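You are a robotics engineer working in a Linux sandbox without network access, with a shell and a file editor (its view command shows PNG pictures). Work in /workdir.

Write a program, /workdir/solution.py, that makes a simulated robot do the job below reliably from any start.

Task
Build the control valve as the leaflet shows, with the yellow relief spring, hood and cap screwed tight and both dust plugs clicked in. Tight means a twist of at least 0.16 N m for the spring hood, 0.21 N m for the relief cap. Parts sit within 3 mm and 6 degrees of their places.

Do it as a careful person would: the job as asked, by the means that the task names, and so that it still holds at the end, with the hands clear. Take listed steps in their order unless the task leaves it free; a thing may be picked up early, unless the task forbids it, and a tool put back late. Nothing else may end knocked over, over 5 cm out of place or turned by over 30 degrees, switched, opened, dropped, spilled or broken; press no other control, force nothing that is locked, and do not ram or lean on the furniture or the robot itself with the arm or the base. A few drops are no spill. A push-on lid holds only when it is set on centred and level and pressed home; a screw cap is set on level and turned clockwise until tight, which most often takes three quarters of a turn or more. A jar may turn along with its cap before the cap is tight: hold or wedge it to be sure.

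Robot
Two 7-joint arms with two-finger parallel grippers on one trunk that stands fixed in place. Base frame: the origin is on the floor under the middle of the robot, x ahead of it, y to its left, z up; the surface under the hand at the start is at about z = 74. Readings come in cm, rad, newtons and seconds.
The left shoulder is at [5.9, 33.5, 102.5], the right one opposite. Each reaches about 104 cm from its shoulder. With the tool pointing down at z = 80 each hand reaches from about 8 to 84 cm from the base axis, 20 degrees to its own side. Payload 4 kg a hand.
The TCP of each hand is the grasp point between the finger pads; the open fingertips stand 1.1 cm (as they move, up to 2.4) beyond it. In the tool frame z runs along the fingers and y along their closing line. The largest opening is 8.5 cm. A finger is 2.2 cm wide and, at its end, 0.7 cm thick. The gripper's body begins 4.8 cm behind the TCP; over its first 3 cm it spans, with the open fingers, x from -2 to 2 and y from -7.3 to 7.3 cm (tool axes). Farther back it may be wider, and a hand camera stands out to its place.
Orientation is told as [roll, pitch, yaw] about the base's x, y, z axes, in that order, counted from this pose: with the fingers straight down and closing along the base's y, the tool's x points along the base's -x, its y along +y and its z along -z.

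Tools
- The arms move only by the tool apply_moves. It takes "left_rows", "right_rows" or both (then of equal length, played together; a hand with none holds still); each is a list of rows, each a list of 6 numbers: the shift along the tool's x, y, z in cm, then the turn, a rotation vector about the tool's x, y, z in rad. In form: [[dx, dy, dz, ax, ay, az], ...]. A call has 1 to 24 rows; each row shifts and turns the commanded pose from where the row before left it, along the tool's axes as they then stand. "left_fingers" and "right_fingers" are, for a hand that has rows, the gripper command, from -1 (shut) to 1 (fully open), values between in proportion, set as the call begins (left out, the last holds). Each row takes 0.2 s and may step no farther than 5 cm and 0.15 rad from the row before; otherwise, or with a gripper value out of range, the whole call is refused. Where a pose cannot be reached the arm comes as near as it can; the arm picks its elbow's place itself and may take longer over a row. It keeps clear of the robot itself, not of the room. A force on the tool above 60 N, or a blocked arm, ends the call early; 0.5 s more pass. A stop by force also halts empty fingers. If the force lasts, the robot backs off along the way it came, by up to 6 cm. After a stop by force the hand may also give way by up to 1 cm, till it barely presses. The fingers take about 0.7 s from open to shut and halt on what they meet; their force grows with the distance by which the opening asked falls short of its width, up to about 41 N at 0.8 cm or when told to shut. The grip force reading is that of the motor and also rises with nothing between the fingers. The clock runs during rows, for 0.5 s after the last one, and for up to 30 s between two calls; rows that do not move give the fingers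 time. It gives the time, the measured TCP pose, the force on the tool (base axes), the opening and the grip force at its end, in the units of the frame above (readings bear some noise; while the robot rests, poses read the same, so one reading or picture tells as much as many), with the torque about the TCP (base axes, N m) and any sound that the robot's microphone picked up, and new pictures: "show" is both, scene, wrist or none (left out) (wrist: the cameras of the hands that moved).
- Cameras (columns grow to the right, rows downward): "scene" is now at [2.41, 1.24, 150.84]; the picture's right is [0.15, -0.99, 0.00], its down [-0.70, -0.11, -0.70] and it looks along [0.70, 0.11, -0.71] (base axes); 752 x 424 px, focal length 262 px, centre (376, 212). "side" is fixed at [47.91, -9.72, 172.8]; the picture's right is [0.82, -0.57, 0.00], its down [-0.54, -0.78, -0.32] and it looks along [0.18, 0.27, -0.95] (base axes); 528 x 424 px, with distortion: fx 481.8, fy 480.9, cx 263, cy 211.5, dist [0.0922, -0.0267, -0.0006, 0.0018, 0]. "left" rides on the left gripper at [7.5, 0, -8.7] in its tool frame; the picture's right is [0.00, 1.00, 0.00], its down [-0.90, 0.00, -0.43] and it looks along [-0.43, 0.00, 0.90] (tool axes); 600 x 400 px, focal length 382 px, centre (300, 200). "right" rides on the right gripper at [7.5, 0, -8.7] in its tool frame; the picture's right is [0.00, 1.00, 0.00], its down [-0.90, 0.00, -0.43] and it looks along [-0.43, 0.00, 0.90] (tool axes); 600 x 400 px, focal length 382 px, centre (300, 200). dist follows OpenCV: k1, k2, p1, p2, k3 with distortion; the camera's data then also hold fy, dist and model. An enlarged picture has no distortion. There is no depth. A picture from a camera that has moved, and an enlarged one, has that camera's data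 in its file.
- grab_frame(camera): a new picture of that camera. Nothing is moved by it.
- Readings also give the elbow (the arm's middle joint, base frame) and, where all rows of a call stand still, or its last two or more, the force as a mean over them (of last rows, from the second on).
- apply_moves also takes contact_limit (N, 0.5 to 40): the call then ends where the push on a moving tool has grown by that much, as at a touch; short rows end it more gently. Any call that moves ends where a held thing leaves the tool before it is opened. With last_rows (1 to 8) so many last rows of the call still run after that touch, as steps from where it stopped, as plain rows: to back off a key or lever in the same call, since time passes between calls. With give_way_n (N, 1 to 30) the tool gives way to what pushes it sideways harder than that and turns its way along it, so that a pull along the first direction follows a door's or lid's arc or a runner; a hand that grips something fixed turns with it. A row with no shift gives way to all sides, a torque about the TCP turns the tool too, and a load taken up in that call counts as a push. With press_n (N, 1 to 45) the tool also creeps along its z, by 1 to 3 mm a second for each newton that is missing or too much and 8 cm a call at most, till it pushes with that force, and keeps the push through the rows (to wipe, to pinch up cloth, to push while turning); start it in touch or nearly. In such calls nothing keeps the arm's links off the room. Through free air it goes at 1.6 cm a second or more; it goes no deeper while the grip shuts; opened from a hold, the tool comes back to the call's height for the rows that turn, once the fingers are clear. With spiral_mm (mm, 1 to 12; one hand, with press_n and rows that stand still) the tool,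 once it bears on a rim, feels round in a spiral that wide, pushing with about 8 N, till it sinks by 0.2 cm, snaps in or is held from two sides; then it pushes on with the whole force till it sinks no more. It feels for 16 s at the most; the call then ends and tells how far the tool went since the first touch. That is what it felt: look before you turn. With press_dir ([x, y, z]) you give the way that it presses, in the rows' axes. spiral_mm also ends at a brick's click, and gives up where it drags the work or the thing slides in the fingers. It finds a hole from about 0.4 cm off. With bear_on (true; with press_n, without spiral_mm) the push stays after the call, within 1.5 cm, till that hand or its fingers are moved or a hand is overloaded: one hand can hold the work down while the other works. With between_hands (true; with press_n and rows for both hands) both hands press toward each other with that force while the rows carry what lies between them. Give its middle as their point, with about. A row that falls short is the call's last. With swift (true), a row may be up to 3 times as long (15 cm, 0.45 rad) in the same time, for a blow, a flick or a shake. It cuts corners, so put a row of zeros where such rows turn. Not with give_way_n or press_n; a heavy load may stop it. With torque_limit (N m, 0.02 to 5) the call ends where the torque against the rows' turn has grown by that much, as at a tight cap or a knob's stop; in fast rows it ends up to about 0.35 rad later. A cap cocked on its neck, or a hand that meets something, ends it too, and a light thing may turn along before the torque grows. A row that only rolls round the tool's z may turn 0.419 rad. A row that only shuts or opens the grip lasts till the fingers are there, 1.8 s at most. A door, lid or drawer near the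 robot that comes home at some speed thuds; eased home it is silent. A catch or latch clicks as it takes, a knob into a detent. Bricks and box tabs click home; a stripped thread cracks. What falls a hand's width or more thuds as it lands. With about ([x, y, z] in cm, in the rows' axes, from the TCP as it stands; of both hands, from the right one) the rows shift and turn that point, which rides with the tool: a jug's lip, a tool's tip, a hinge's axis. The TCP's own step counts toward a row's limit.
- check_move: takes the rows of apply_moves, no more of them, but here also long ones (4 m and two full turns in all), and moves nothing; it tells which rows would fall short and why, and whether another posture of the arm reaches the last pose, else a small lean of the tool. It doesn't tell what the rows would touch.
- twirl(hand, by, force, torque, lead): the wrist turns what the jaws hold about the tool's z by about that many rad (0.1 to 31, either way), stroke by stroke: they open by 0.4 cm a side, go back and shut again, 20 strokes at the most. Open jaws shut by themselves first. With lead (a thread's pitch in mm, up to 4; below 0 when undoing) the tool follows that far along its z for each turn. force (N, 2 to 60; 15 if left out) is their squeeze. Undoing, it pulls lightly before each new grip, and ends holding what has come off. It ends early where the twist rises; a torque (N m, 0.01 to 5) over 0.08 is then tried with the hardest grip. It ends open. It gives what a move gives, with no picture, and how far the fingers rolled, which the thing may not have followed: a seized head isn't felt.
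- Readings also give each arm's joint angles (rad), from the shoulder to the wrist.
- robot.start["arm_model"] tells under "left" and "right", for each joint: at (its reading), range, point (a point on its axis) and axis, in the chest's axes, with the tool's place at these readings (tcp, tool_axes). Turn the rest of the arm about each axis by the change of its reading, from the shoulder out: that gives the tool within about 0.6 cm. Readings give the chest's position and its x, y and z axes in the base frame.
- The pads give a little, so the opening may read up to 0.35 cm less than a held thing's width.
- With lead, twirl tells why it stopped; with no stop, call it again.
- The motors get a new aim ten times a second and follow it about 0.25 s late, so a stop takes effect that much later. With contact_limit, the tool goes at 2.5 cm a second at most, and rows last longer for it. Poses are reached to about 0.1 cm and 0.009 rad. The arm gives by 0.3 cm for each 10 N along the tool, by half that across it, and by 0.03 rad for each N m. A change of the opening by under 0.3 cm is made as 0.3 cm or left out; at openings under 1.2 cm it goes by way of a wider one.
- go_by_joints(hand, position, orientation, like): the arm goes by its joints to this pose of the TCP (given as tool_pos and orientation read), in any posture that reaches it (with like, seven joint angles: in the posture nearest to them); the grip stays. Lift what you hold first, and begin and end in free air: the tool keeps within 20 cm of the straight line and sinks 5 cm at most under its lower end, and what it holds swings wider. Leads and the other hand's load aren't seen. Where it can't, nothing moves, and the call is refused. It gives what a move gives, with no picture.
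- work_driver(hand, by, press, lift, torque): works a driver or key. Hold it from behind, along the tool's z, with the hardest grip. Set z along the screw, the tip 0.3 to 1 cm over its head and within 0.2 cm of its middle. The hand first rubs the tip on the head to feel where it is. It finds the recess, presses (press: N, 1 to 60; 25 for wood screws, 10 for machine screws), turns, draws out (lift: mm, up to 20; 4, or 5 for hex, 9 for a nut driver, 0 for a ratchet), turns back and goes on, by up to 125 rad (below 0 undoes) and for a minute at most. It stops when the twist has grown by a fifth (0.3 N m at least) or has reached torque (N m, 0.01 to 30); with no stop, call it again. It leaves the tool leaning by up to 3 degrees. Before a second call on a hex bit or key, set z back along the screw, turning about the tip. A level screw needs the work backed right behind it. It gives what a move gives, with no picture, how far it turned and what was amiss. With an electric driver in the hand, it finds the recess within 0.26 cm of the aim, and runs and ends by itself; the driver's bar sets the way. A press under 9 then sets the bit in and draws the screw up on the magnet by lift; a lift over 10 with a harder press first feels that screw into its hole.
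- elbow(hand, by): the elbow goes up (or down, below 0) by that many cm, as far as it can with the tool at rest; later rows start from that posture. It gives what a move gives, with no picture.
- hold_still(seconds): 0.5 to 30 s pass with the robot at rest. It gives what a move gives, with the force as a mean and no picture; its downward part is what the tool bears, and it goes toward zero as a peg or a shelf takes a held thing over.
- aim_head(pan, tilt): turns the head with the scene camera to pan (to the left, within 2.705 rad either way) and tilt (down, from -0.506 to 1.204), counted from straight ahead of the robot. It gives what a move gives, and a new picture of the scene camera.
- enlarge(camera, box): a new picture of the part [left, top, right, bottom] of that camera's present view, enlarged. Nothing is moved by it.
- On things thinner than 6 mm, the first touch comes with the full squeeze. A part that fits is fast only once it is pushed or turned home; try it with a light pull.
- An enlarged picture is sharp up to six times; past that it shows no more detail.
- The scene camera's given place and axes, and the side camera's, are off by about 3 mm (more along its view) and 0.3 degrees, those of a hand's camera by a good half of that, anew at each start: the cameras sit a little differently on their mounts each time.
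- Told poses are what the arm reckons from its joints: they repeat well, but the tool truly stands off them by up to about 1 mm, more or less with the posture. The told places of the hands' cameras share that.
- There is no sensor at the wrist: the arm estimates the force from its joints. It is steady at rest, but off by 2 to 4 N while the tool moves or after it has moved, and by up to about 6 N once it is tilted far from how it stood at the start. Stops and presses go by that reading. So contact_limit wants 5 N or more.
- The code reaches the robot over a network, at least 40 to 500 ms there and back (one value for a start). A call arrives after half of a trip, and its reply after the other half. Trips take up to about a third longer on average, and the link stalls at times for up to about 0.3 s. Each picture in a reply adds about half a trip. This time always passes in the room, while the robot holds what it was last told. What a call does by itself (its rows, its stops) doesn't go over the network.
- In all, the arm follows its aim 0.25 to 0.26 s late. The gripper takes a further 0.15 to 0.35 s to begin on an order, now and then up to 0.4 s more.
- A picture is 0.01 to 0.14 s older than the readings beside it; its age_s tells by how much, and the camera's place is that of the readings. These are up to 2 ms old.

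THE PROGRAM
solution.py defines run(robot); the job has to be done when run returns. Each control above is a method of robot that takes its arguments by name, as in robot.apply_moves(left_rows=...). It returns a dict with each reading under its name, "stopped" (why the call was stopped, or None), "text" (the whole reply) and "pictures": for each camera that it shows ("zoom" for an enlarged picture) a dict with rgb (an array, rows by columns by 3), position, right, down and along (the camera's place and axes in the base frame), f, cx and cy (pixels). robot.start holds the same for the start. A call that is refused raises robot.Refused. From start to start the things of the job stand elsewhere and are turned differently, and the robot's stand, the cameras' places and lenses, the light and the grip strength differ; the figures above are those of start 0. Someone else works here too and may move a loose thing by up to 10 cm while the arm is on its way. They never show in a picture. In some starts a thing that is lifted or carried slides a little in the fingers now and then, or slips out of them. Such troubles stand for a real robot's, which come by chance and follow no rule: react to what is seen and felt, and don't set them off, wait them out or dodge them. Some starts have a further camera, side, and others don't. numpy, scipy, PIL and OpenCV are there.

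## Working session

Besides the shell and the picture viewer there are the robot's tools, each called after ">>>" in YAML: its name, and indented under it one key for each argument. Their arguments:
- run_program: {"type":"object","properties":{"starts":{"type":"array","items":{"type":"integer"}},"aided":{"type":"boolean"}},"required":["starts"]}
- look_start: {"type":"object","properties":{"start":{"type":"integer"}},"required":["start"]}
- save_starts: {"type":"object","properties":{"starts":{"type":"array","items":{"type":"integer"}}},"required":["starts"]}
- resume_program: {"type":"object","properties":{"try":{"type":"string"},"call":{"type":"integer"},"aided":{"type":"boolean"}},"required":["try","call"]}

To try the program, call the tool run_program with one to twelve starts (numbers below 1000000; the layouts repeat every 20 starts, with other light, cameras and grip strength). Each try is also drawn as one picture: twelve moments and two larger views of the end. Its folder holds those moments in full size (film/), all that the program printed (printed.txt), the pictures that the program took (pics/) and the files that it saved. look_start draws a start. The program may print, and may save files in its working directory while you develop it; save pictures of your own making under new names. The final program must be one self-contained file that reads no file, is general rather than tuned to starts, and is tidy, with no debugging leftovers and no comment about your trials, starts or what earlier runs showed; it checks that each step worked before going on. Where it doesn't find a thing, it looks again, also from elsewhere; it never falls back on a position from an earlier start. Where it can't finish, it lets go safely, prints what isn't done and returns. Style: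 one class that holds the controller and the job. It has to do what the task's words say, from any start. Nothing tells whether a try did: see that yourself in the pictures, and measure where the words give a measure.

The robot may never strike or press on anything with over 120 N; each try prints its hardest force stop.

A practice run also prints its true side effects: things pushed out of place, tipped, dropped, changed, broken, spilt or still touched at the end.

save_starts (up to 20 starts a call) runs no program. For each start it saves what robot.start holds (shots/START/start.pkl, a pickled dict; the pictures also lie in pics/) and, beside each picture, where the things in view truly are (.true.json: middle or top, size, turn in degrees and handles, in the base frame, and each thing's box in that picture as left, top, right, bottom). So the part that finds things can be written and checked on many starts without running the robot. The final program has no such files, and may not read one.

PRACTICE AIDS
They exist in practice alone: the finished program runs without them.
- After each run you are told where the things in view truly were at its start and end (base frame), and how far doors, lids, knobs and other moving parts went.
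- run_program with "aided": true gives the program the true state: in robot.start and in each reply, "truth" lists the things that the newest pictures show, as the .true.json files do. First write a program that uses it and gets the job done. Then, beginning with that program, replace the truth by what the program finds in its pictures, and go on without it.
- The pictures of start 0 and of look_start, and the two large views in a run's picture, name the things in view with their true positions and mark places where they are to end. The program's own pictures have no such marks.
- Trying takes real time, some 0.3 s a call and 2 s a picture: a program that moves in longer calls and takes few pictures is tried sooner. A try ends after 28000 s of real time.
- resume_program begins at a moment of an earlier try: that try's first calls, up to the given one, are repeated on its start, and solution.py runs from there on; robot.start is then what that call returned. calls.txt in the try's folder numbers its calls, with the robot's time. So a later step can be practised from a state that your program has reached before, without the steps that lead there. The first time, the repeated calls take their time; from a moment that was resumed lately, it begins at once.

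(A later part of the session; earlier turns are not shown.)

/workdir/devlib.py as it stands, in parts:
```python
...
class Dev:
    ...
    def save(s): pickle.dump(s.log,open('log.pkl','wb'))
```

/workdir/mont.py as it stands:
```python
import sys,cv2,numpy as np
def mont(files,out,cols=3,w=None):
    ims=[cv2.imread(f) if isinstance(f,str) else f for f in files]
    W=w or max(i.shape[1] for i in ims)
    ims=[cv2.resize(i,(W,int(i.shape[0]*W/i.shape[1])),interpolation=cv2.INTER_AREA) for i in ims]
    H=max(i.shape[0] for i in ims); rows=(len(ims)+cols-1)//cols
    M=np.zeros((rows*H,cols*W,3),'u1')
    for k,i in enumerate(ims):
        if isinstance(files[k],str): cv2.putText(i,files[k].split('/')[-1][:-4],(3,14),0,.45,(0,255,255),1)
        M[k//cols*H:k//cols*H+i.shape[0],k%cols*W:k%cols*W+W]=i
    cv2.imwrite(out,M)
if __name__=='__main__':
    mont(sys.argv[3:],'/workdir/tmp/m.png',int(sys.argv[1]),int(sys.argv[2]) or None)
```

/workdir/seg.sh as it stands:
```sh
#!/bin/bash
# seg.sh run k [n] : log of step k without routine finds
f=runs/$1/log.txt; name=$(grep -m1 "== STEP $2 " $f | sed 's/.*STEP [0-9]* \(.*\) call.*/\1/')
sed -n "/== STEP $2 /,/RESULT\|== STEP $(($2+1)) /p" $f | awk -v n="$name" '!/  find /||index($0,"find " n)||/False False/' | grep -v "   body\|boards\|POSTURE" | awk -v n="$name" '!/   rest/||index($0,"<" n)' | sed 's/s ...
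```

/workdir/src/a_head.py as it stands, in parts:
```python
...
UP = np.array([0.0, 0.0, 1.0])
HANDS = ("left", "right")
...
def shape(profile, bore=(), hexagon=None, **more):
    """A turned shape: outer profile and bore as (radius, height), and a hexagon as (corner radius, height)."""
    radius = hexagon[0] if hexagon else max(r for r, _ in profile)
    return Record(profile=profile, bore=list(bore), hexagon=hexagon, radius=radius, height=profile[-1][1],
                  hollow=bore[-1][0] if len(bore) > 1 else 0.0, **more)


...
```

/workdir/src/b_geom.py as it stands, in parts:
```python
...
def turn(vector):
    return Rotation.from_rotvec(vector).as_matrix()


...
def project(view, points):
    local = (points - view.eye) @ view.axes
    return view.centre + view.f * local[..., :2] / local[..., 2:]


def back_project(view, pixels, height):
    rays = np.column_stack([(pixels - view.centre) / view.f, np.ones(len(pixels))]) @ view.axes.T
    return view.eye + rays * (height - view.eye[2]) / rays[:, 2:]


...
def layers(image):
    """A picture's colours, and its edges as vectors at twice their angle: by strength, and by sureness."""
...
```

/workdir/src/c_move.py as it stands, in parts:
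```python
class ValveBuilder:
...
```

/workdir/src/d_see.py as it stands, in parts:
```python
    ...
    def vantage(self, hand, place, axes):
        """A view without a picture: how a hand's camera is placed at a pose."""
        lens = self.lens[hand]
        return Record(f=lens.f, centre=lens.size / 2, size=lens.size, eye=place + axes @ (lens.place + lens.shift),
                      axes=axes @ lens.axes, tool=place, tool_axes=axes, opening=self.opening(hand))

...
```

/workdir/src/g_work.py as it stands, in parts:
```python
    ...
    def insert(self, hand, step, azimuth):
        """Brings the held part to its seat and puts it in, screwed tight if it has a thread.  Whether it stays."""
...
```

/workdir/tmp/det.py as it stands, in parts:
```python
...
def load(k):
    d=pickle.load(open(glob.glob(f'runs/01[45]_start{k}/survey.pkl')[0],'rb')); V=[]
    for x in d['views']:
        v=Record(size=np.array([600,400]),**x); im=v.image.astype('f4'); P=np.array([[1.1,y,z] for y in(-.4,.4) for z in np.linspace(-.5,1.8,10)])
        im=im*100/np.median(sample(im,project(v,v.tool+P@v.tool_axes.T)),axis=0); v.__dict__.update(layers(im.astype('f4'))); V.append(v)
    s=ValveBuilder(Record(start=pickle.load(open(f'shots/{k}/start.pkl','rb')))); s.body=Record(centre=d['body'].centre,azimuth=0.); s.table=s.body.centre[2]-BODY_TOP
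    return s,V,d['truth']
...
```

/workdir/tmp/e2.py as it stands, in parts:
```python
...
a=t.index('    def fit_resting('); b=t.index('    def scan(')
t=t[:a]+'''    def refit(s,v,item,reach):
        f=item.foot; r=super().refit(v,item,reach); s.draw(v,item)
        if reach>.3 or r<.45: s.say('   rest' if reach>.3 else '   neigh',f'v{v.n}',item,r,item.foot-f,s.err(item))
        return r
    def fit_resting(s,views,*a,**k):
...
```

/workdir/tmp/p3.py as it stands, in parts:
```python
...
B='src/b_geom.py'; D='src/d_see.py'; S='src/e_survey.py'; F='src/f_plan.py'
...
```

>>> run_program:
  starts: [12,13,14,15,16,17,18,19]
  aided: true

```text
start 12: the program ran to its end; ended at 545 s after 280 calls; force stops 0; side effects: none; picture: runs/027_start12/film.png
truly, at the start (base frame, cm): valve spool middle [71.3, 28.0, 80.0], turned -84.0 degrees; spring collar middle [64.3, 27.3, 76.8], turned -84.0 degrees; centring spring middle [70.8, 33.4, 77.6], turned -84.0 degrees; spring collar middle [63.8, 32.8, 76.8], turned -84.0 degrees; relief poppet middle [78.4, -9.0, 76.1], turned 7.0 degrees; yellow relief spring middle [74.2, -31.2, 77.9], turned -130.0 degrees; copper washer middle [75.9, -18.3, 77.3], turned -130.0 degrees; spring hood middle [69.4, 38.9, 79.3], turned -84.0 degrees; relief cap middle [72.4, -22.5, 78.2], turned -130.0 degrees; red dust plug middle [63.3, 38.3, 77.3], turned -84.0 degrees; blue dust plug middle [68.8, -26.7, 77.3], turned -130.0 degrees; spool parts board middle [67.0, 33.1, 75.8], turned -84.0 degrees
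truly, at the end (base frame, cm): valve spool middle [85.4, 22.1, 74.8], turned 169.0 degrees; spring collar middle [64.3, 27.3, 76.8], turned -84.0 degrees; centring spring middle [70.7, 33.4, 77.6], turned -84.0 degrees; spring collar middle [63.8, 32.7, 76.8], turned -84.0 degrees; relief poppet middle [78.4, -9.0, 76.1], turned 7.0 degrees; yellow relief spring middle [74.2, -31.2, 77.9], turned -130.0 degrees; copper washer middle [75.9, -18.3, 77.3], turned -130.0 degrees; spring hood middle [69.4, 38.9, 79.3], turned -84.0 degrees; relief cap middle [72.4, -22.5, 78.2], turned -130.0 degrees; red dust plug middle [63.2, 38.4, 77.3], turned -83.0 degrees; blue dust plug middle [68.8, -26.7, 77.3], turned -130.0 degrees; spool parts board middle [67.0, 33.1, 75.8], turned -84.0 degrees; green relief spring middle [77.7, -27.0, 77.9], turned -130.0 degrees; relief parts board middle [74.8, -24.5, 75.9], turned -130.0 degrees

start 13: the program ran to its end; ended at 1614 s after 726 calls; force stops 0; side effects: none; picture: runs/027_start13/film.png
truly, at the start (base frame, cm): valve spool middle [79.3, 28.7, 80.0], turned -55.0 degrees; spring collar middle [73.6, 24.7, 76.8], turned -55.0 degrees; centring spring middle [76.1, 33.2, 77.6], turned -55.0 degrees; spring collar middle [70.4, 29.2, 76.8], turned -55.0 degrees; relief poppet middle [60.2, -8.0, 76.1], turned -7.0 degrees; yellow relief spring middle [65.9, -28.7, 77.9], turned -102.0 degrees; copper washer middle [61.3, -16.5, 77.3], turned -102.0 degrees; spring hood middle [72.2, 37.3, 79.3], turned -55.0 degrees; relief cap middle [60.2, -21.9, 78.2], turned -102.0 degrees; red dust plug middle [67.2, 33.7, 77.3], turned -55.0 degrees; blue dust plug middle [59.0, -27.3, 77.3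], turned -102.0 degrees; green relief spring middle [67.0, -23.4, 77.9], turned -102.0 degrees; relief parts board middle [63.3, -22.6, 75.9], turned -102.0 degrees
truly, at the end (base frame, cm): valve spool middle [95.1, 15.5, 74.8], turned -12.0 degrees; spring collar middle [73.6, 24.7, 76.8], turned -54.0 degrees; centring spring middle [76.1, 33.2, 77.6], turned -55.0 degrees; spring collar middle [70.4, 29.2, 76.8], turned -55.0 degrees; relief poppet middle [60.2, -8.0, 76.1], turned -7.0 degrees; yellow relief spring middle [65.9, -28.7, 77.9], turned -102.0 degrees; copper washer middle [61.3, -16.5, 77.3], turned -102.0 degrees; spring hood middle [72.2, 37.3, 79.3], turned -55.0 degrees; relief cap middle [60.2, -21.9, 78.2], turned -102.0 degrees; red dust plug middle [67.2, 33.7, 77.3], turned -55.0 degrees; blue dust plug middle [59.0, -27.3, 77.3], turned -102.0 degrees; green relief spring middle [67.0, -23.4, 77.9], turned -102.0 degrees; relief parts board middle [63.3, -22.6, 75.9], turned -102.0 degrees; spool parts board middle [73.0, 31.0, 75.8], turned -55.0 degrees

start 14: the program ran to its end; ended at 1576 s after 784 calls; force stops 0; side effects: none; picture: runs/027_start14/film.png
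truly, at the start (base frame, cm): valve spool middle [65.1, 35.3, 80.0], turned -64.0 degrees; spring collar middle [58.8, 32.2, 76.8], turned -64.0 degrees; centring spring middle [62.6, 40.2, 77.6], turned -64.0 degrees; spring collar middle [56.4, 37.1, 76.8], turned -64.0 degrees; relief poppet middle [64.1, 21.5, 76.1], turned -2.0 degrees; yellow relief spring middle [77.4, -18.3, 77.9], turned -66.0 degrees; copper washer middle [66.6, -11.0, 77.3], turned -66.0 degrees; spring hood middle [59.5, 44.9, 79.3], turned -64.0 degrees; relief cap middle [68.8, -16.1, 78.2], turned -66.0 degrees; red dust plug middle [53.9, 42.1, 77.3], turned -64.0 degrees; blue dust plug middle [71.0, -21.1, 77.3], turned -66.0 degrees; spool parts board middle [59.2, 38.5, 75.8], turned -64.0 degrees
truly, at the end (base frame, cm): valve spool middle [79.8, 5.1, 75.2], turned -79.0 degrees; spring collar middle [58.8, 32.2, 76.8], turned -64.0 degrees; centring spring middle [62.6, 40.2, 77.6], turned -64.0 degrees; spring collar middle [56.4, 37.1, 76.8], turned -64.0 degrees; relief poppet middle [64.1, 21.5, 76.1], turned -2.0 degrees; yellow relief spring middle [77.4, -18.3, 77.9], turned -66.0 degrees; copper washer middle [66.6, -11.0, 77.3], turned -66.0 degrees; spring hood middle [59.5, 44.9, 79.3], turned -64.0 degrees; relief cap middle [68.8, -16.1, 78.2], turned -66.0 degrees; red dust plug middle [53.9, 42.1, 77.3], turned -64.0 degrees; blue dust plug middle [71.0, -21.1, 77.3], turned -66.0 degrees; spool parts board middle [59.2, 38.5, 75.8], turned -64.0 degrees; relief parts board middle [71.7, -14.8, 75.9], turned -66.0 degrees; green relief spring middle [75.2, -13.3, 77.9], turned -66.0 degrees

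start 15: the program ran to its end; ended at 2131 s after 1332 calls; force stops 0; side effects: none; picture: runs/027_start15/film.png
truly, at the start (base frame, cm): valve spool middle [72.1, 33.8, 80.0], turned -107.0 degrees; spring collar middle [65.4, 35.9, 76.8], turned -107.0 degrees; centring spring middle [73.7, 39.1, 77.6], turned -107.0 degrees; spring collar middle [67.0, 41.2, 76.8], turned -107.0 degrees; relief poppet middle [73.2, -22.3, 76.1], turned -42.0 degrees; yellow relief spring middle [68.3, -13.5, 77.9], turned -106.0 degrees; copper washer middle [64.6, -1.0, 77.3], turned -106.0 degrees; spring hood middle [74.6, 44.7, 79.3], turned -107.0 degrees; relief cap middle [63.1, -6.3, 78.2], turned -106.0 degrees; red dust plug middle [68.7, 46.5, 77.3], turned -107.0 degrees; blue dust plug middle [61.6, -11.6, 77.3], turned -106.0 degrees; relief parts board middle [66.2, -7.2, 75.9], turned -106.0 degrees; green relief spring middle [69.8, -8.2, 77.9], turned -106.0 degrees; spool parts board middle [70.1, 40.2, 75.8], turned -107.0 degrees
truly, at the end (base frame, cm): valve spool middle [71.0, 18.2, 81.1], turned 2.0 degrees; spring collar middle [71.0, 18.2, 86.0], turned -29.0 degrees; centring spring middle [71.0, 18.1, 84.4], turned 82.0 degrees; spring collar middle [71.0, 18.2, 82.8], turned -51.0 degrees; relief poppet middle [71.0, 11.8, 82.3], turned -13.0 degrees; yellow relief spring middle [71.0, 11.8, 83.1], turned 2.0 degrees; copper washer middle [71.0, 11.8, 81.5], turned 42.0 degrees; spring hood middle [71.0, 18.2, 84.9], turned -122.0 degrees; relief cap middle [67.4, 3.4, 76.8], turned -107.0 degrees; red dust plug middle [68.7, 46.5, 77.3], turned -107.0 degrees; blue dust plug middle [61.6, -11.6, 77.3],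 turned -106.0 degrees; spool parts board middle [70.1, 40.3, 75.8], turned -107.0 degrees; green relief spring middle [69.8, -8.2, 77.9], turned -106.0 degrees; relief parts board middle [66.2, -7.2, 75.9], turned -106.0 degrees

start 16: the program ran to its end; ended at 1059 s after 715 calls; force stops 0; side effects: none; picture: runs/027_start16/film.png
truly, at the start (base frame, cm): valve spool middle [68.8, 26.7, 80.0], turned -85.0 degrees; spring collar middle [61.8, 26.0, 76.8], turned -85.0 degrees; centring spring middle [68.3, 32.2, 77.6], turned -85.0 degrees; spring collar middle [61.3, 31.5, 76.8], turned -85.0 degrees; relief poppet middle [66.6, 15.1, 77.1], turned 177.0 degrees; yellow relief spring middle [77.6, -28.3, 77.9], turned -110.0 degrees; copper washer middle [74.7, -15.5, 77.3], turned -110.0 degrees; spring hood middle [66.9, 37.7, 79.3], turned -85.0 degrees; relief cap middle [72.9, -20.7, 78.2], turned -110.0 degrees; red dust plug middle [60.8, 37.1, 77.3], turned -85.0 degrees; blue dust plug middle [71.0, -25.9, 77.3], turned -110.0 degrees; spool parts board middle [64.5, 31.8, 75.8], turned -85.0 degrees; relief parts board middle [75.9, -21.8, 75.9], turned -110.0 degrees; green relief spring middle [79.4, -23.1, 77.9], turned -110.0 degrees
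truly, at the end (base frame, cm): valve spool middle [71.0, 8.2, 81.1], turned -78.0 degrees; spring collar middle [71.0, 8.2, 86.0], turned 107.0 degrees; centring spring middle [71.0, 8.2, 84.4], turned -58.0 degrees; spring collar middle [71.0, 8.2, 82.8], turned -114.0 degrees; relief poppet middle [80.5, -3.4, 74.5], turned -154.0 degrees; yellow relief spring middle [77.6, -28.3, 77.9], turned -110.0 degrees; copper washer middle [74.7, -15.5, 77.3], turned -110.0 degrees; spring hood middle [71.0, 8.2, 84.9], turned -118.0 degrees; relief cap middle [72.9, -20.7, 78.2], turned -110.0 degrees; red dust plug middle [60.8, 37.1, 77.3], turned -85.0 degrees; blue dust plug middle [71.0, -25.9, 77.3], turned -110.0 degrees; spool parts board middle [64.5, 31.8, 75.8], turned -85.0 degrees; relief parts board middle [75.9, -21.8, 75.9], turned -110.0 degrees; green relief spring middle [79.4, -23.1, 77.9], turned -110.0 degrees

start 17: the program ran to its end; ended at 1313 s after 860 calls; force stops 0; side effects: none; picture: runs/027_start17/film.png
truly, at the start (base frame, cm): valve spool middle [76.1, 37.8, 80.0], turned -78.0 degrees; spring collar middle [69.2, 36.3, 76.8], turned -78.0 degrees; centring spring middle [75.0, 43.2, 77.6], turned -78.0 degrees; spring collar middle [68.1, 41.7, 76.8], turned -78.0 degrees; relief poppet middle [79.9, 9.0, 76.1], turned 149.0 degrees; yellow relief spring middle [71.9, -20.5, 77.9], turned -99.0 degrees; copper washer middle [66.7, -8.6, 77.3], turned -99.0 degrees; spring hood middle [73.0, 48.5, 79.3], turned -78.0 degrees; relief cap middle [65.8, -14.0, 78.2], turned -99.0 degrees; red dust plug middle [67.0, 47.2, 77.3], turned -78.0 degrees; blue dust plug middle [65.0, -19.4, 77.3],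 turned -99.0 degrees; relief parts board middle [69.0, -14.5, 75.9], turned -99.0 degrees; green relief spring middle [72.8, -15.1, 77.9], turned -99.0 degrees
truly, at the end (base frame, cm): valve spool middle [71.0, 18.2, 81.1], turned 106.0 degrees; spring collar middle [71.0, 18.2, 82.8], turned -93.0 degrees; centring spring middle [71.0, 18.2, 84.4], turned -165.0 degrees; spring collar middle [71.0, 18.2, 86.0], turned -102.0 degrees; relief poppet middle [71.0, 11.8, 82.3], turned 179.0 degrees; yellow relief spring middle [79.8, 18.6, 74.5], turned -24.0 degrees; copper washer middle [66.7, -8.6, 77.3], turned -99.0 degrees; spring hood middle [71.0, 18.2, 84.9], turned -114.0 degrees; relief cap middle [65.8, -14.0, 78.2], turned -99.0 degrees; red dust plug middle [67.0, 47.2, 77.3], turned -78.0 degrees; blue dust plug middle [65.0, -19.4, 77.3], turned -99.0 degrees; spool parts board middle [71.3, 42.4, 75.8], turned -78.0 degrees; relief parts board middle [69.0, -14.5, 75.9], turned -99.0 degrees; green relief spring middle [72.8, -15.1, 77.9], turned -99.0 degrees

start 18: the program ran to its end; ended at 974 s after 596 calls; force stops 0; side effects: none; picture: runs/027_start18/film.png
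truly, at the start (base frame, cm): valve spool middle [66.0, 29.2, 80.0], turned -85.0 degrees; spring collar middle [59.0, 28.6, 76.8], turned -85.0 degrees; centring spring middle [65.5, 34.7, 77.6], turned -85.0 degrees; spring collar middle [58.5, 34.1, 76.8], turned -85.0 degrees; relief poppet middle [84.1, -14.3, 76.1], turned 95.0 degrees; yellow relief spring middle [68.2, -23.7, 77.9], turned -92.0 degrees; copper washer middle [61.5, -12.5, 77.3], turned -92.0 degrees; spring hood middle [64.2, 40.2, 79.3], turned -85.0 degrees; relief cap middle [61.3, -18.0, 78.2], turned -92.0 degrees; red dust plug middle [58.1, 39.7, 77.3], turned -85.0 degrees; blue dust plug middle [61.2, -23.5, 77.3], turned -92.0 degrees; relief parts board middle [64.5, -18.1, 75.9], turned -92.0 degrees; green relief spring middle [68.3, -18.2, 77.9], turned -92.0 degrees; spool parts board middle [61.7, 34.4, 75.8], turned -85.0 degrees
truly, at the end (base frame, cm): valve spool middle [71.0, 13.2, 81.1], turned 53.0 degrees; spring collar middle [71.0, 13.2, 82.8], turned -167.0 degrees; centring spring middle [77.9, 12.7, 74.8], turned 104.0 degrees; spring collar middle [60.2, 31.3, 76.8], turned -97.0 degrees; relief poppet middle [84.1, -14.3, 76.1], turned 95.0 degrees; yellow relief spring middle [68.2, -23.7, 77.9], turned -92.0 degrees; copper washer middle [61.5, -12.5, 77.3], turned -92.0 degrees; spring hood middle [64.2, 40.2, 79.3], turned -85.0 degrees; relief cap middle [61.3, -18.0, 78.2], turned -92.0 degrees; red dust plug middle [58.0, 39.7, 77.3], turned -85.0 degrees; blue dust plug middle [61.2, -23.5, 77.3], turned -92.0 degrees; spool parts board middle [61.7, 34.4, 75.8], turned -85.0 degrees; relief parts board middle [64.5, -18.1, 75.9], turned -92.0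 degrees; green relief spring middle [68.3, -18.2, 77.9], turned -92.0 degrees

start 19: the program ran to its end; ended at 2408 s after 1424 calls; force stops 0; side effects: none; picture: runs/027_start19/film.png
truly, at the start (base frame, cm): valve spool middle [68.2, 33.5, 80.0], turned -73.0 degrees; spring collar middle [61.5, 31.4, 76.8], turned -73.0 degrees; centring spring middle [66.6, 38.7, 77.6], turned -73.0 degrees; spring collar middle [59.9, 36.7, 76.8], turned -73.0 degrees; relief poppet middle [79.7, 8.9, 76.1], turned 31.0 degrees; yellow relief spring middle [64.6, -23.7, 77.9], turned -99.0 degrees; copper washer middle [59.3, -11.8, 77.3], turned -99.0 degrees; spring hood middle [64.2, 43.9, 79.3], turned -73.0 degrees; relief cap middle [58.5, -17.2, 78.2], turned -99.0 degrees; red dust plug middle [58.2, 42.1, 77.3], turned -73.0 degrees; blue dust plug middle [57.7, -22.7, 77.3], turned -99.0 degrees; spool parts board middle [62.9, 37.6, 75.8], turned -73.0 degrees; green relief spring middle [65.4, -18.3, 77.9], turned -99.0 degrees; relief parts board middle [61.6, -17.7, 75.9], turned -99.0 degrees
truly, at the end (base frame, cm): valve spool middle [71.0, 13.2, 81.1], turned 12.0 degrees; spring collar middle [71.0, 13.2, 82.8], turned -66.0 degrees; centring spring middle [71.0, 13.2, 84.4], turned -150.0 degrees; spring collar middle [71.0, 13.2, 86.0], turned 135.0 degrees; relief poppet middle [71.0, 6.8, 82.3], turned 54.0 degrees; yellow relief spring middle [71.0, 6.8, 83.1], turned 135.0 degrees; copper washer middle [71.0, 6.8, 81.5], turned -149.0 degrees; spring hood middle [71.0, 13.2, 84.9], turned 132.0 degrees; relief cap middle [71.0, 6.8, 84.1], turned -96.0 degrees; red dust plug middle [71.0, 17.8, 81.5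], turned 149.0 degrees; blue dust plug middle [71.0, 2.2, 81.4], turned -136.0 degrees; spool parts board middle [62.9, 37.6, 75.8], turned -73.0 degrees; green relief spring middle [65.4, -18.3, 77.9], turned -99.0 degrees; relief parts board middle [61.6, -17.7, 75.9], turned -99.0 degrees
```

```bash
cd /workdir; for k in 12 13 14 15 16 17 18 19; do echo "$k: $(grep -h "RESULT\|END" runs/027_start$k/log.txt | sed 's/^\[[0-9]*\] //; s/RESULT //; s/\.[0-9]*$//' | tr '\n' ';')"; done; W=180 ./seg.sh 027_start12 0 30 | tail -22;  W=180 ./seg.sh 027_start13 0 40 | tail -30 | head -20
```

```text
12: spool False 411;END MB 404 cpu 447;
13: spool False 1426;END MB 411 cpu 1612;
14: spool False 1389;END MB 412 cpu 1790;
15: spool True 293;collar True 144;centring spring True 202;collar True 140;hood True 172;poppet True 315;yellow spring True 449;washer True 134;cap False 160;END MB 312 cpu 499;
16: spool True 34;collar True 128;centring spring True 200;collar True 130;hood True 165;poppet False 281;END MB 310 cpu 246;
17: spool True 280;collar True 129;centring spring True 31;collar True 128;hood True 74;poppet True 315;yellow spring False 234;END MB 393 cpu 349;
18: spool True 472;collar True 137;centring spring False 238;END MB 399 cpu 668;
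19: spool True 294;collar True 30;centring spring True 147;collar True 139;hood True 215;poppet True 277;yellow spring True 243;washer True 36;cap True 208;red plug True 395;blue plug True 262;END MB 322 cpu 514;
[170] sighted v37 spool None q 0.33 E[8.15,18.28,-6.41] t90
[170] SURVEY spool
[258] exam v56 <spool [71.75,2.73,79.93] a-133 t21> 0.31 E[22.87,11.66,-10.26] t90 0:0.21 90:0.13 F:0.41 10s
[274] exam v59 <spool [72.07,1.69,77.85] a-171 t15> 0.25 E[22.96,10.78,-8.36] t90 0:0.14 90:0.18 F:0.35 8s
[289] exam v62 <spool [72.87,-6.33,74.81] a-177 t90> 0.30 E[28.36,18.56,-0.01] t90 0:0.21 90:0.30 F:0.28 10s
[306] exam v65 <spool [67.49,6.68,82.21] a22 t90> 0.20 E[17.97,4.37,-7.41] t90 0:0.17 90:0.20 F:0.24 9s
[322] exam v68 <spool [70.21,13.21,75.87] a-102 t90> 0.27 E[21.51,2.68,-1.07] t90 0:0.24 90:0.27 F:0.34 9s
[322] find spool False False ((0.17 0.17) (0.26 0.18) (0.17 0.17)) 135s
[432] exam v95 <spool [72.55,2.07,80.25] a-168 t29> 0.31 E[5.14,25.21,-10.26] t90 0:0.09 90:0.21 F:0.41 11s
[449] exam v98 <spool [73.96,8.18,82.21] a-180 t90> 0.22 E[10.73,19.13,-7.41] t90 0:0.07 90:0.22 F:0.19 10s
[469] exam v101 <spool [35.52,35.08,74.61] a-90 t90> 0.18 E[50.19,-4.84,0.19] t90 0:0.10 90:0.18 F:0.18 8s
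[485] exam v104 <spool [79.98,-9.7,71.51] a150 t27> 0.24 E[-8.8,30.23,-1.63] t90 0:0.06 90:0.18 F:0.34 11s
[505] exam v107 <spool [84.53,16.67,74.85] a79 t90> 0.77 E[-0.14,-0.0,-0.05] t90 0:0.21 90:0.77 7s
[505] find spool <spool [84.53,16.67,74.85] a79 t90> E[-0.14,-0.0,-0.05] t90 ((0.14 0.14) (0.25 0.09) (0.18 0.14)) 238s
[514] rest v110 <spool [84.53,16.7,74.85] a79 t90> 0.79 [-0.0,0.02,0.0] E[-0.14,-0.02,-0.05] t90
[517] rest v112 <spool [84.53,16.68,74.85] a79 t90> 0.77 [0.0,-0.02,0.0] E[-0.14,-0.0,-0.05] t90
[519] rest v114 <spool [84.52,16.68,74.85] a79 t90> 0.78 [-0.01,0.01,0.0] E[-0.12,-0.01,-0.05] t90
[522] rest v116 <spool [84.51,16.69,74.85] a79 t90> 0.77 [-0.01,0.01,0.0] E[-0.12,-0.02,-0.05] t90
[525] rest v118 <spool [84.52,16.68,74.85] a79 t90> 0.77 [0.01,-0.01,0.0] E[-0.13,-0.0,-0.05] t90
[527] rest v120 <spool [84.51,16.68,74.85] a79 t90> 0.79 [-0.01,0.01,0.0] E[-0.13,-0.01,-0.05] t90
[530] rest v122 <spool [84.51,16.69,74.85] a79 t90> 0.78 [-0.0,0.0,0.0] E[-0.12,-0.01,-0.05] t90
[533] rest v124 <spool [84.52,16.69,74.85] a79 t90> 0.78 [0.0,-0.0,0.0] E[-0.13,-0.01,-0.05] t90
[322] exam v68 <spool [71.77,2.64,80.01] a-134 t22> 0.35 E[28.58,1.37,-10.31] t90 0:0.12 90:0.16 F:0.45 10s
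[338] exam v71 <spool [70.62,13.41,82.11] a-88 t90> 0.22 E[24.56,-6.77,-7.31] t90 0:0.15 90:0.22 F:0.25 10s
[356] exam v74 <spool [66.88,7.51,75.59] a-90 t90> 0.19 E[31.24,-1.62,-0.79] t90 0:0.14 90:0.19 F:0.21 8s
[372] exam v77 <spool [61.87,-15.59,75.09] a-115 t22> 0.20 E[42.37,21.37,-5.38] t90 0:0.13 90:0.16 F:0.30 12s
[372] find spool False False ((0.21 0.17) (0.25 0.17) (0.17 0.16)) 136s
[484] exam v104 <spool [35.28,35.94,74.46] a-90 t90> 0.16 E[60.07,-13.81,0.34] t90 0:0.09 90:0.16 F:0.17 8s
[499] exam v107 <spool [68.45,13.07,81.97] a-63 t90> 0.19 E[19.89,15.61,-7.17] t90 0:0.15 90:0.19 F:0.24 11s
[521] exam v110 <spool [35.43,-27.84,74.91] a90 t90> 0.20 E[68.91,15.53,-0.11] t90 0:0.19 90:0.20 F:0.21 8s
[537] exam v113 <spool [72.19,2.16,79.85] a-164 t23> 0.34 E[28.62,-0.29,-10.11] t90 0:0.14 90:0.20 F:0.44 11s
[559] exam v116 <spool [65.77,16.13,76.85] a1 t101> 0.29 E[23.41,4.99,-1.02] t90 0:0.06 90:0.26 F:0.39 11s
[559] find spool False False ((0.11 0.10) (0.15 0.09) (0.21 0.17)) 245s
[559] SURVEY spool
[657] exam v137 <spool [72.44,0.99,77.85] a159 t21> 0.27 E[28.13,0.95,-8.17] t90 0:0.22 90:0.20 F:0.37 11s
[674] exam v140 <spool [71.83,2.62,79.92] a-135 t22> 0.34 E[28.53,1.42,-10.23] t90 0:0.21 90:0.16 F:0.44 10s
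[691] exam v143 <spool [70.63,13.41,82.07] a-88 t90> 0.21 E[24.54,-6.76,-7.27] t90 0:0.16 90:0.21 F:0.23 10s
[713] exam v146 <spool [70.9,17.76,75.46] a-105 t90> 0.22 E[23.67,10.19,-0.66] t90 0:0.16 90:0.22 F:0.22 8s
[728] exam v149 <spool [68.73,12.78,74.94] a-87 t0> 0.18 E[23.8,11.68,-5.64] t90 0:0.18 90:0.07 F:0.17 5s
[728] find spool False False ((0.20 0.16) (0.25 0.14) (0.15 0.15)) 122s
[844] exam v176 <spool [70.64,13.41,82.13] a-88 t90> 0.22 E[24.54,-6.8,-7.33] t90 0:0.15 90:0.22 F:0.28 8s
[861] exam v179 <spool [35.43,-27.85,75.05] a90 t90> 0.20 E[68.89,15.61,-0.25] t90 0:0.19 90:0.20 F:0.21 7s
```

```bash
cd /workdir && W=170 ./seg.sh 027_start14 0 200 | grep -v "exam.* 0\.[0-3][0-9] E" | tail -12; echo; W=170 ./seg.sh 027_start15 8 40 | tail -22 | head -12; echo; W=170 ./seg.sh 027_start16 5 40 | sed -n '5,16p'; echo;  W=170 ./seg.sh 027_start17 6 40 | sed -n '5,13p'; echo;  W=170 ./seg.sh 027_start18 2 40 | sed -n '5,13p'
```

```text
[717] find spool False False ((0.20 0.16) (0.23 0.15) (0.14 0.14)) 135s
[871] exam v193 <spool [65.62,3.74,75.97] a1 t90> 0.42 E[7.35,4.79,-0.77] t98 0:0.17 90:0.42 F:0.42 6s
[886] find spool False False ((0.11 0.10) (0.14 0.09) (0.17 0.14)) 222s
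[886] SURVEY spool
[1047] find spool False False ((0.21 0.17) (0.22 0.19) (0.16 0.15)) 143s
[1237] find spool False False ((0.11 0.10) (0.14 0.08) (0.16 0.14)) 261s
[1237] SURVEY spool
[1343] exam v292 <spool [73.51,11.28,77.91] a174 t26> 0.41 E[3.67,-10.13,-7.66] t98 0:0.17 90:0.16 F:0.51 9s
[1392] find spool False False ((0.19 0.17) (0.22 0.17) (0.15 0.14)) 141s
[1565] find spool False False ((0.13 0.10) (0.13 0.09) (0.17 0.15)) 235s
[1565] FAILED spool
[1565] RESULT spool False 1389.30

[1970] pick <cap [63.04,-6.3,76.41] a44 t0> right cost 1.52 pitch 0.50 w 2.90 from <cap [63.04,-6.3,76.41] a44 t0> to <cap [71.01,11.69,82.31] a45 t0>
[1979] rest v429 <cap [63.05,-6.26,76.41] a44 t0> 0.89 [0.01,0.04,0.0] E[0.01,-0.06,-0.06] t0
[1988] picked True 2.88 [0.31,0.74,-0.03,1.7,-0.65,0.3,1.02]
[1992] ! heard: thud
[1996] DROP cap 0.48 (((67.40 3.40 76.80) 0))
[2008] sighted v432 cap None q 0.21 E[-7.69,-4.74,-6.76] t0
[2008] SURVEY cap
[2090] exam v451 <cap [67.34,3.43,74.92] a43 t0> 0.88 E[0.07,-0.0,0.03] t0 0:0.88 90:0.31 180:0.57 4s
[2090] find cap <cap [67.34,3.43,74.92] a43 t0> E[0.07,-0.0,0.03] t0 ((0.41 0.20) (0.22 0.16) (0.37 0.21)) 15s
[2096] rest v454 <cap [67.36,3.41,74.92] a42 t0> 0.85 [0.02,-0.02,0.0] E[0.04,0.01,0.03] t0
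[2100] rest v456 <cap [67.36,3.41,74.92] a43 t0> 0.88 [-0.0,0.0,0.0] E[0.04,0.01,0.03] t0
[2103] rest v458 <cap [67.36,3.41,74.92] a43 t0> 0.89 [0.0,0.0,0.0] E[0.04,0.0,0.03] t0

[786] picked True 0.59 [0.34,0.72,0.06,1.96,0.05,-0.24,-0.09]
[793] TRUTH MOVED relief poppet [82.4,1.0,74.5] -> [80.5,-3.4,74.5] tilt 96
[797] DROP poppet 1.00 (((80.50 -3.40 74.50) 96))
[808] sighted v183 poppet None q 0.25 E[10.82,-0.62,-7.86] t96
[808] SURVEY poppet
[874] exam v202 <poppet [81.29,-5.35,74.52] a119 t96> 0.52 E[0.26,0.03,0.21] t96 0:0.09 96:0.52 F:0.48 3s
[888] exam v205 <poppet [90.05,15.71,75.04] a-74 t96> 0.59 E[-5.98,-18.96,-0.31] t96 0:0.25 96:0.59 F:0.55 3s
[899] exam v208 <poppet [71.89,1.71,82.38] a172 t96> 0.23 E[11.96,-0.2,-7.65] t96 0:0.15 96:0.23 F:0.27 5s
[911] exam v211 <poppet [68.69,32.12,75.65] a168 t17> 0.31 E[13.12,-35.4,-3.16] t96 0:0.29 96:0.12 F:0.41 6s
[923] exam v214 <poppet [67.44,7.29,73.8] a-80 t0> 0.29 E[16.29,-4.43,-1.4] t96 0:0.29 96:0.10 F:0.31 3s
[923] find poppet <poppet [90.05,15.71,75.04] a-74 t96> E[-2.27,-19.75,-0.31] t96 ((0.16 0.11) (0.29 0.21)) 33s
[929] rest v217 <poppet [90.05,15.66,75.04] a-74 t96> 0.64 [-0.0,-0.05,0.0] E[-5.98,-18.9,-0.31] t96

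[1090] picked True 1.12 [-0.16,0.91,-0.6,1.45,0.81,0.58,-0.51]
[1102] DROP yellow spring 1.10 (((79.80 18.60 74.50) 90))
[1110] sighted v236 yellow spring None q 0.00 E[11.07,0.59,-8.69] t90
[1110] SURVEY yellow spring
[1169] exam v255 <yellow spring [79.22,17.26,74.48] a66 t90> 0.70 E[-0.02,0.01,0.02] t90 0:0.30 90:0.70 F:0.71 2s
[1177] exam v258 <yellow spring [70.71,11.84,81.14] a0 t0> 0.01 E[6.53,9.26,-8.1] t90 0:0.01 90:0.00 F:0.00 4s
[1177] find yellow spring <yellow spring [79.22,17.26,74.48] a66 t90> E[-0.02,0.0,0.02] t90 ((0.14 0.12) (0.42 0.35)) 8s
[1183] rest v261 <yellow spring [79.22,17.26,74.48] a66 t90> 0.46 [0.0,0.0,0.0] E[-0.02,0.01,0.02] t90
[1189] exam v262 <yellow spring [79.23,17.26,74.49] a66 t90> 0.71 E[-0.03,-0.0,0.01] t90 0:0.33 90:0.71 F:0.72 2s

[747] picked True 1.65 [0.33,0.86,0.36,1.4,0.06,0.83,-1.32]
[754] ! heard: thud
[758] DROP centring spring 1.31 (((77.90 12.70 74.80) 90))
[768] sighted v158 centring spring None q 0.05 E[6.69,1.5,-9.7] t90
[768] SURVEY centring spring
[831] exam v177 <centring spring [76.85,12.49,74.86] a14 t90> 0.57 E[-0.05,-0.08,-0.06] t90 0:0.41 90:0.57 F:0.61 2s
[841] exam v180 <centring spring [70.99,12.08,82.59] a93 t90> 0.01 E[6.81,1.58,-7.79] t90 0:0.00 90:0.01 F:0.05 3s
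[850] exam v183 <centring spring [68.97,16.7,82.35] a92 t90> 0.38 E[9.95,-2.83,-7.55] t90 0:0.22 90:0.38 F:0.00 2s
[850] find centring spring <centring spring [76.85,12.49,74.86] a14 t90> E[-0.05,-0.08,-0.06] t90 ((0.09 0.09) (0.29 0.13)) 8s
```

```bash
cd /workdir && W=200 ./seg.sh 027_start17 6 40 | sed -n '14,19p';  W=200 ./seg.sh 027_start18 2 40 | sed -n '14,18p'; ls runs/027_start14/ex*.pkl | head -3; python3 mont.py 3 520 runs/027_start12/v107.jpg runs/027_start15/v451.jpg runs/027_start16/v202.jpg runs/027_start16/v205.jpg runs/027_start17/v255.jpg runs/027_start18/v177.jpg; grep -c . runs/027_start13/log.txt; ls runs/027_start13/pics | head -5
```

```text
[1194] rest v266 <yellow spring [79.22,17.24,74.49] a66 t90> 0.60 [-0.01,-0.02,0.0] E[-0.03,0.02,0.01] t90
[1204] exam v267 <yellow spring [79.23,17.26,74.47] a66 t90> 0.69 E[-0.03,-0.0,0.03] t90 0:0.36 90:0.69 F:0.71 2s
[1209] rest v271 <yellow spring [79.22,17.26,74.47] a65 t90> 0.65 [-0.01,-0.0,0.0] E[-0.03,0.01,0.03] t90
[1219] exam v272 <yellow spring [79.23,17.25,74.48] a66 t90> 0.73 E[-0.03,0.01,0.02] t90 0:0.32 90:0.73 1s
[1222] rest v276 <yellow spring [79.26,17.25,74.48] a65 t90> 0.67 [0.02,-0.01,0.0] E[-0.07,0.01,0.02] t90
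[1229] exam v277 <yellow spring [79.19,17.24,74.53] a66 t90> 0.69 E[0.01,0.03,-0.03] t90 0:0.34 90:0.69 F:0.70 2s
[854] rest v186 <centring spring [76.87,12.5,74.86] a13 t90> 0.62 [0.02,0.01,0.0] E[-0.07,-0.09,-0.06] t90
[864] exam v187 <centring spring [76.86,12.5,74.87] a14 t90> 0.56 E[-0.06,-0.09,-0.07] t90 0:0.39 90:0.56 F:0.56 2s
[868] rest v191 <centring spring [76.85,12.5,74.87] a13 t90> 0.63 [-0.02,0.01,0.0] E[-0.04,-0.09,-0.07] t90
[874] exam v192 <centring spring [76.86,12.48,74.85] a14 t90> 0.55 E[-0.05,-0.07,-0.05] t90 0:0.35 90:0.55 F:0.58 2s
[878] rest v196 <centring spring [76.87,12.51,74.85] a13 t90> 0.60 [0.02,0.03,0.0] E[-0.07,-0.09,-0.05] t90
runs/027_start14/ex023.pkl
runs/027_start14/ex026.pkl
runs/027_start14/ex029.pkl
188
000_left.json
000_left.png
000_right.json
000_right.png
000_scene.json
```

View /workdir/tmp/m.png

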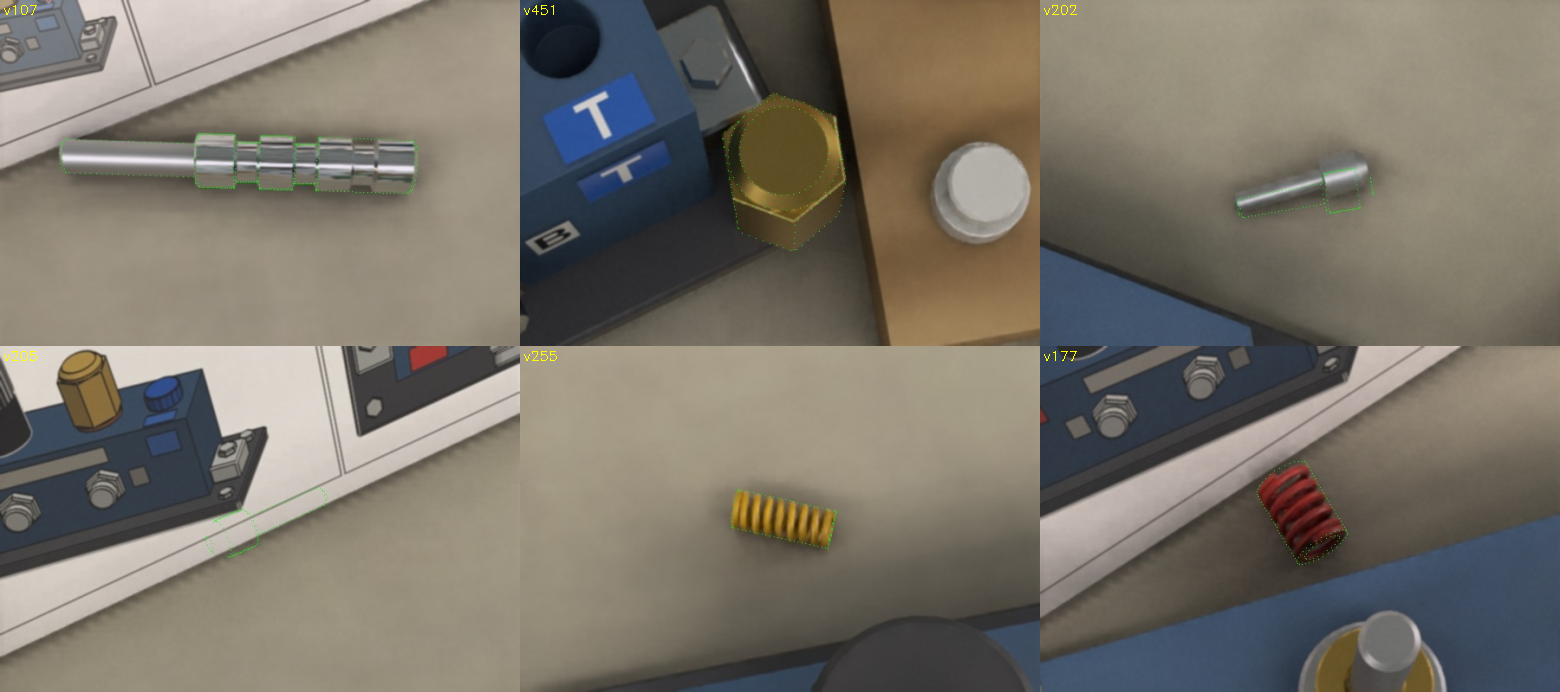

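```bash
cd /workdir
ls runs/027_start13/pics | sed -n '8,14p' | tr '\n' ' '; ls runs/027_start13/pics | wc -l; cat runs/027_start13/pics/$(ls runs/027_start13/pics | sed -n 21p) | head -c 600; echo; grep -n "grab_frame\|enlarge" runs/027_start13/calls.txt | head -3 | cut -c1-200; grep "SURVEY" runs/027_start1[2346]/log.txt
```

```text
000_side.png 004_left.json 004_left.png 008_right.json 008_right.png 010_left.json 010_left.png 678
{"position": [75.12, 12.88, 105.92], "right": [0.0001, -1.0, -0.0007], "down": [-1.0, -0.0001, 0.0071], "along": [-0.0071, 0.0007, -1.0], "f": 382.4, "cx": 300.0, "cy": 200.0, "age_s": 0.034}
3:3 9.5 s grab_frame
6:6 19.5 s grab_frame
8:8 22.8 s grab_frame
runs/027_start12/log.txt:[25] SURVEY None
runs/027_start12/log.txt:[170] SURVEY spool
runs/027_start13/log.txt:[25] SURVEY None
runs/027_start13/log.txt:[218] SURVEY spool
runs/027_start13/log.txt:[559] SURVEY spool
runs/027_start13/log.txt:[908] SURVEY spool
runs/027_start13/log.txt:[1252] SURVEY spool
runs/027_start14/log.txt:[24] SURVEY None
runs/027_start14/log.txt:[248] SURVEY spool
runs/027_start14/log.txt:[569] SURVEY spool
runs/027_start14/log.txt:[886] SURVEY spool
runs/027_start14/log.txt:[1237] SURVEY spool
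runs/027_start16/log.txt:[24] SURVEY None
runs/027_start16/log.txt:[176] SURVEY collar
runs/027_start16/log.txt:[308] SURVEY centring spring
runs/027_start16/log.txt:[514] SURVEY collar
runs/027_start16/log.txt:[640] SURVEY hood
runs/027_start16/log.txt:[808] SURVEY poppet
```

```bash
cd /workdir && cat > tmp/off.py <<'EOF'
import sys,glob,pickle,time,json,re; sys.path.insert(0,'.')
from PIL import Image
exec(''.join(open(f).read() for f in sorted(glob.glob('src/[a-f]_*.py'))))
def state(run,k):
    d=pickle.load(open(f'runs/{run}/cp_{k}.pkl','rb')); s=ValveBuilder.__new__(ValveBuilder); s.readings=d.pop('rd'); s.__dict__.update(d); return s
def pics(run):
    out=[]
    for f in sorted(glob.glob(f'runs/{run}/pics/*.json'),key=lambda f:int(f.split('/')[-1].split('_')[0])):
        n,c=f.split('/')[-1][:-5].split('_')[:2]
        if int(n) and c in HANDS: out.append((f,c,json.load(open(f))))
    return out
def view(s,f,hand,p):
    lens=s.lens[hand]; rgb=np.array(Image.open(f[:-4]+'png').convert('RGB')); told=np.column_stack([p[k] for k in('right','down','along')]); ta=told@lens.axes.T
    v=s.vantage(hand,np.array(p['position'])-ta@lens.place,ta); v.opening=0.
    vars(v).update(layers((rgb*lens.gain).astype('f4')),f=p['f'],centre=np.array([p['cx'],p['cy']])-.5,axes=told@turn(lens.roll*UP),size=np.array(rgb.shape[1::-1]),hand=hand); return v
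def surveys(s,run):
    P=[x for x in pics(run) if abs(x[2]['position'][2]-s.table-32)<.7 and x[2]['along'][2]<-.999 and x[2]['f']<500]
    return [P[i:i+18] for i in range(0,len(P)-17,18)]
def exam(f):
    d=pickle.load(open(f,'rb')); V=[]
    for x in d['views']:
        v=Record(**x); vars(v).update(layers((v.raw*v.gain).astype('f4'))); V.append(v)
    s=state(f.split('/')[1],0); s.__dict__.update(d['state']); return s,V,d
EOF
cat > tmp/df.py <<'EOF'
exec(open('tmp/off.py').read())
def changes(v,b,table):
    corners=np.float32([[0,0],[1,0],[1,1],[0,1]]*v.size)
    H=cv2.getPerspectiveTransform(corners,project(v,back_project(b,corners,table)).astype('f4'))
    old=cv2.warpPerspective(b.image,H,tuple(v.size),borderMode=cv2.BORDER_REPLICATE); k=np.ones((5,5))
    return np.maximum(v.image-cv2.dilate(old,k),cv2.erode(old,k)-v.image).max(axis=2)
out=[]
for run,k,si,pt in (('027_start12',0,1,(84.5,22,74.8)),('027_start16',5,5,(80.5,-3.4,74.5)),('027_start14',0,1,(79.8,5.1,75.2))):
    s=state(run,k); S=surveys(s,run); print(run,len(S))
    A=[view(s,*x) for x in S[0]]; B=[view(s,*x) for x in S[si]]
    B.sort(key=lambda v:np.linalg.norm(v.eye-pt))
    for v in B[:1]+B[5:6]:
        b=min([a for a in A if a.hand==v.hand],key=lambda a:np.linalg.norm(a.eye-v.eye)); d=changes(v,b,s.table)
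        print(np.round(v.eye-b.eye,2),np.percentile(d,[50,90,99]))
        im=(v.image*.8).clip(0,255); im[d>8]=(0,255,0); im[d>20]=(255,0,0); n=f'tmp/d{len(out)}.png'; Image.fromarray(im.astype('u1')).save(n); out.append(n)
EOF
python3 tmp/df.py && python3 mont.py 3 520 tmp/d[0-5].png
```

```text
027_start12 2
[-0.05  0.13  0.02] [ 9.54267883 14.89613495 51.29053673]
[-0.05 -0.09 -0.01] [ 4.65479279  8.80199127 17.02126976]
027_start16 6
[ 0.11 -0.13 -0.01] [ 9.08914185 14.12433701 37.53689022]
[ 0.02 -0.03 -0.02] [ 6.69584656 10.17364807 12.32513977]
027_start14 5
[ 0.08 -0.01  0.01] [ 0.19322395 11.3341423  78.02603172]
[-0.08 -0.08  0.02] [ 6.08635712 10.99223633 33.07576836]
```

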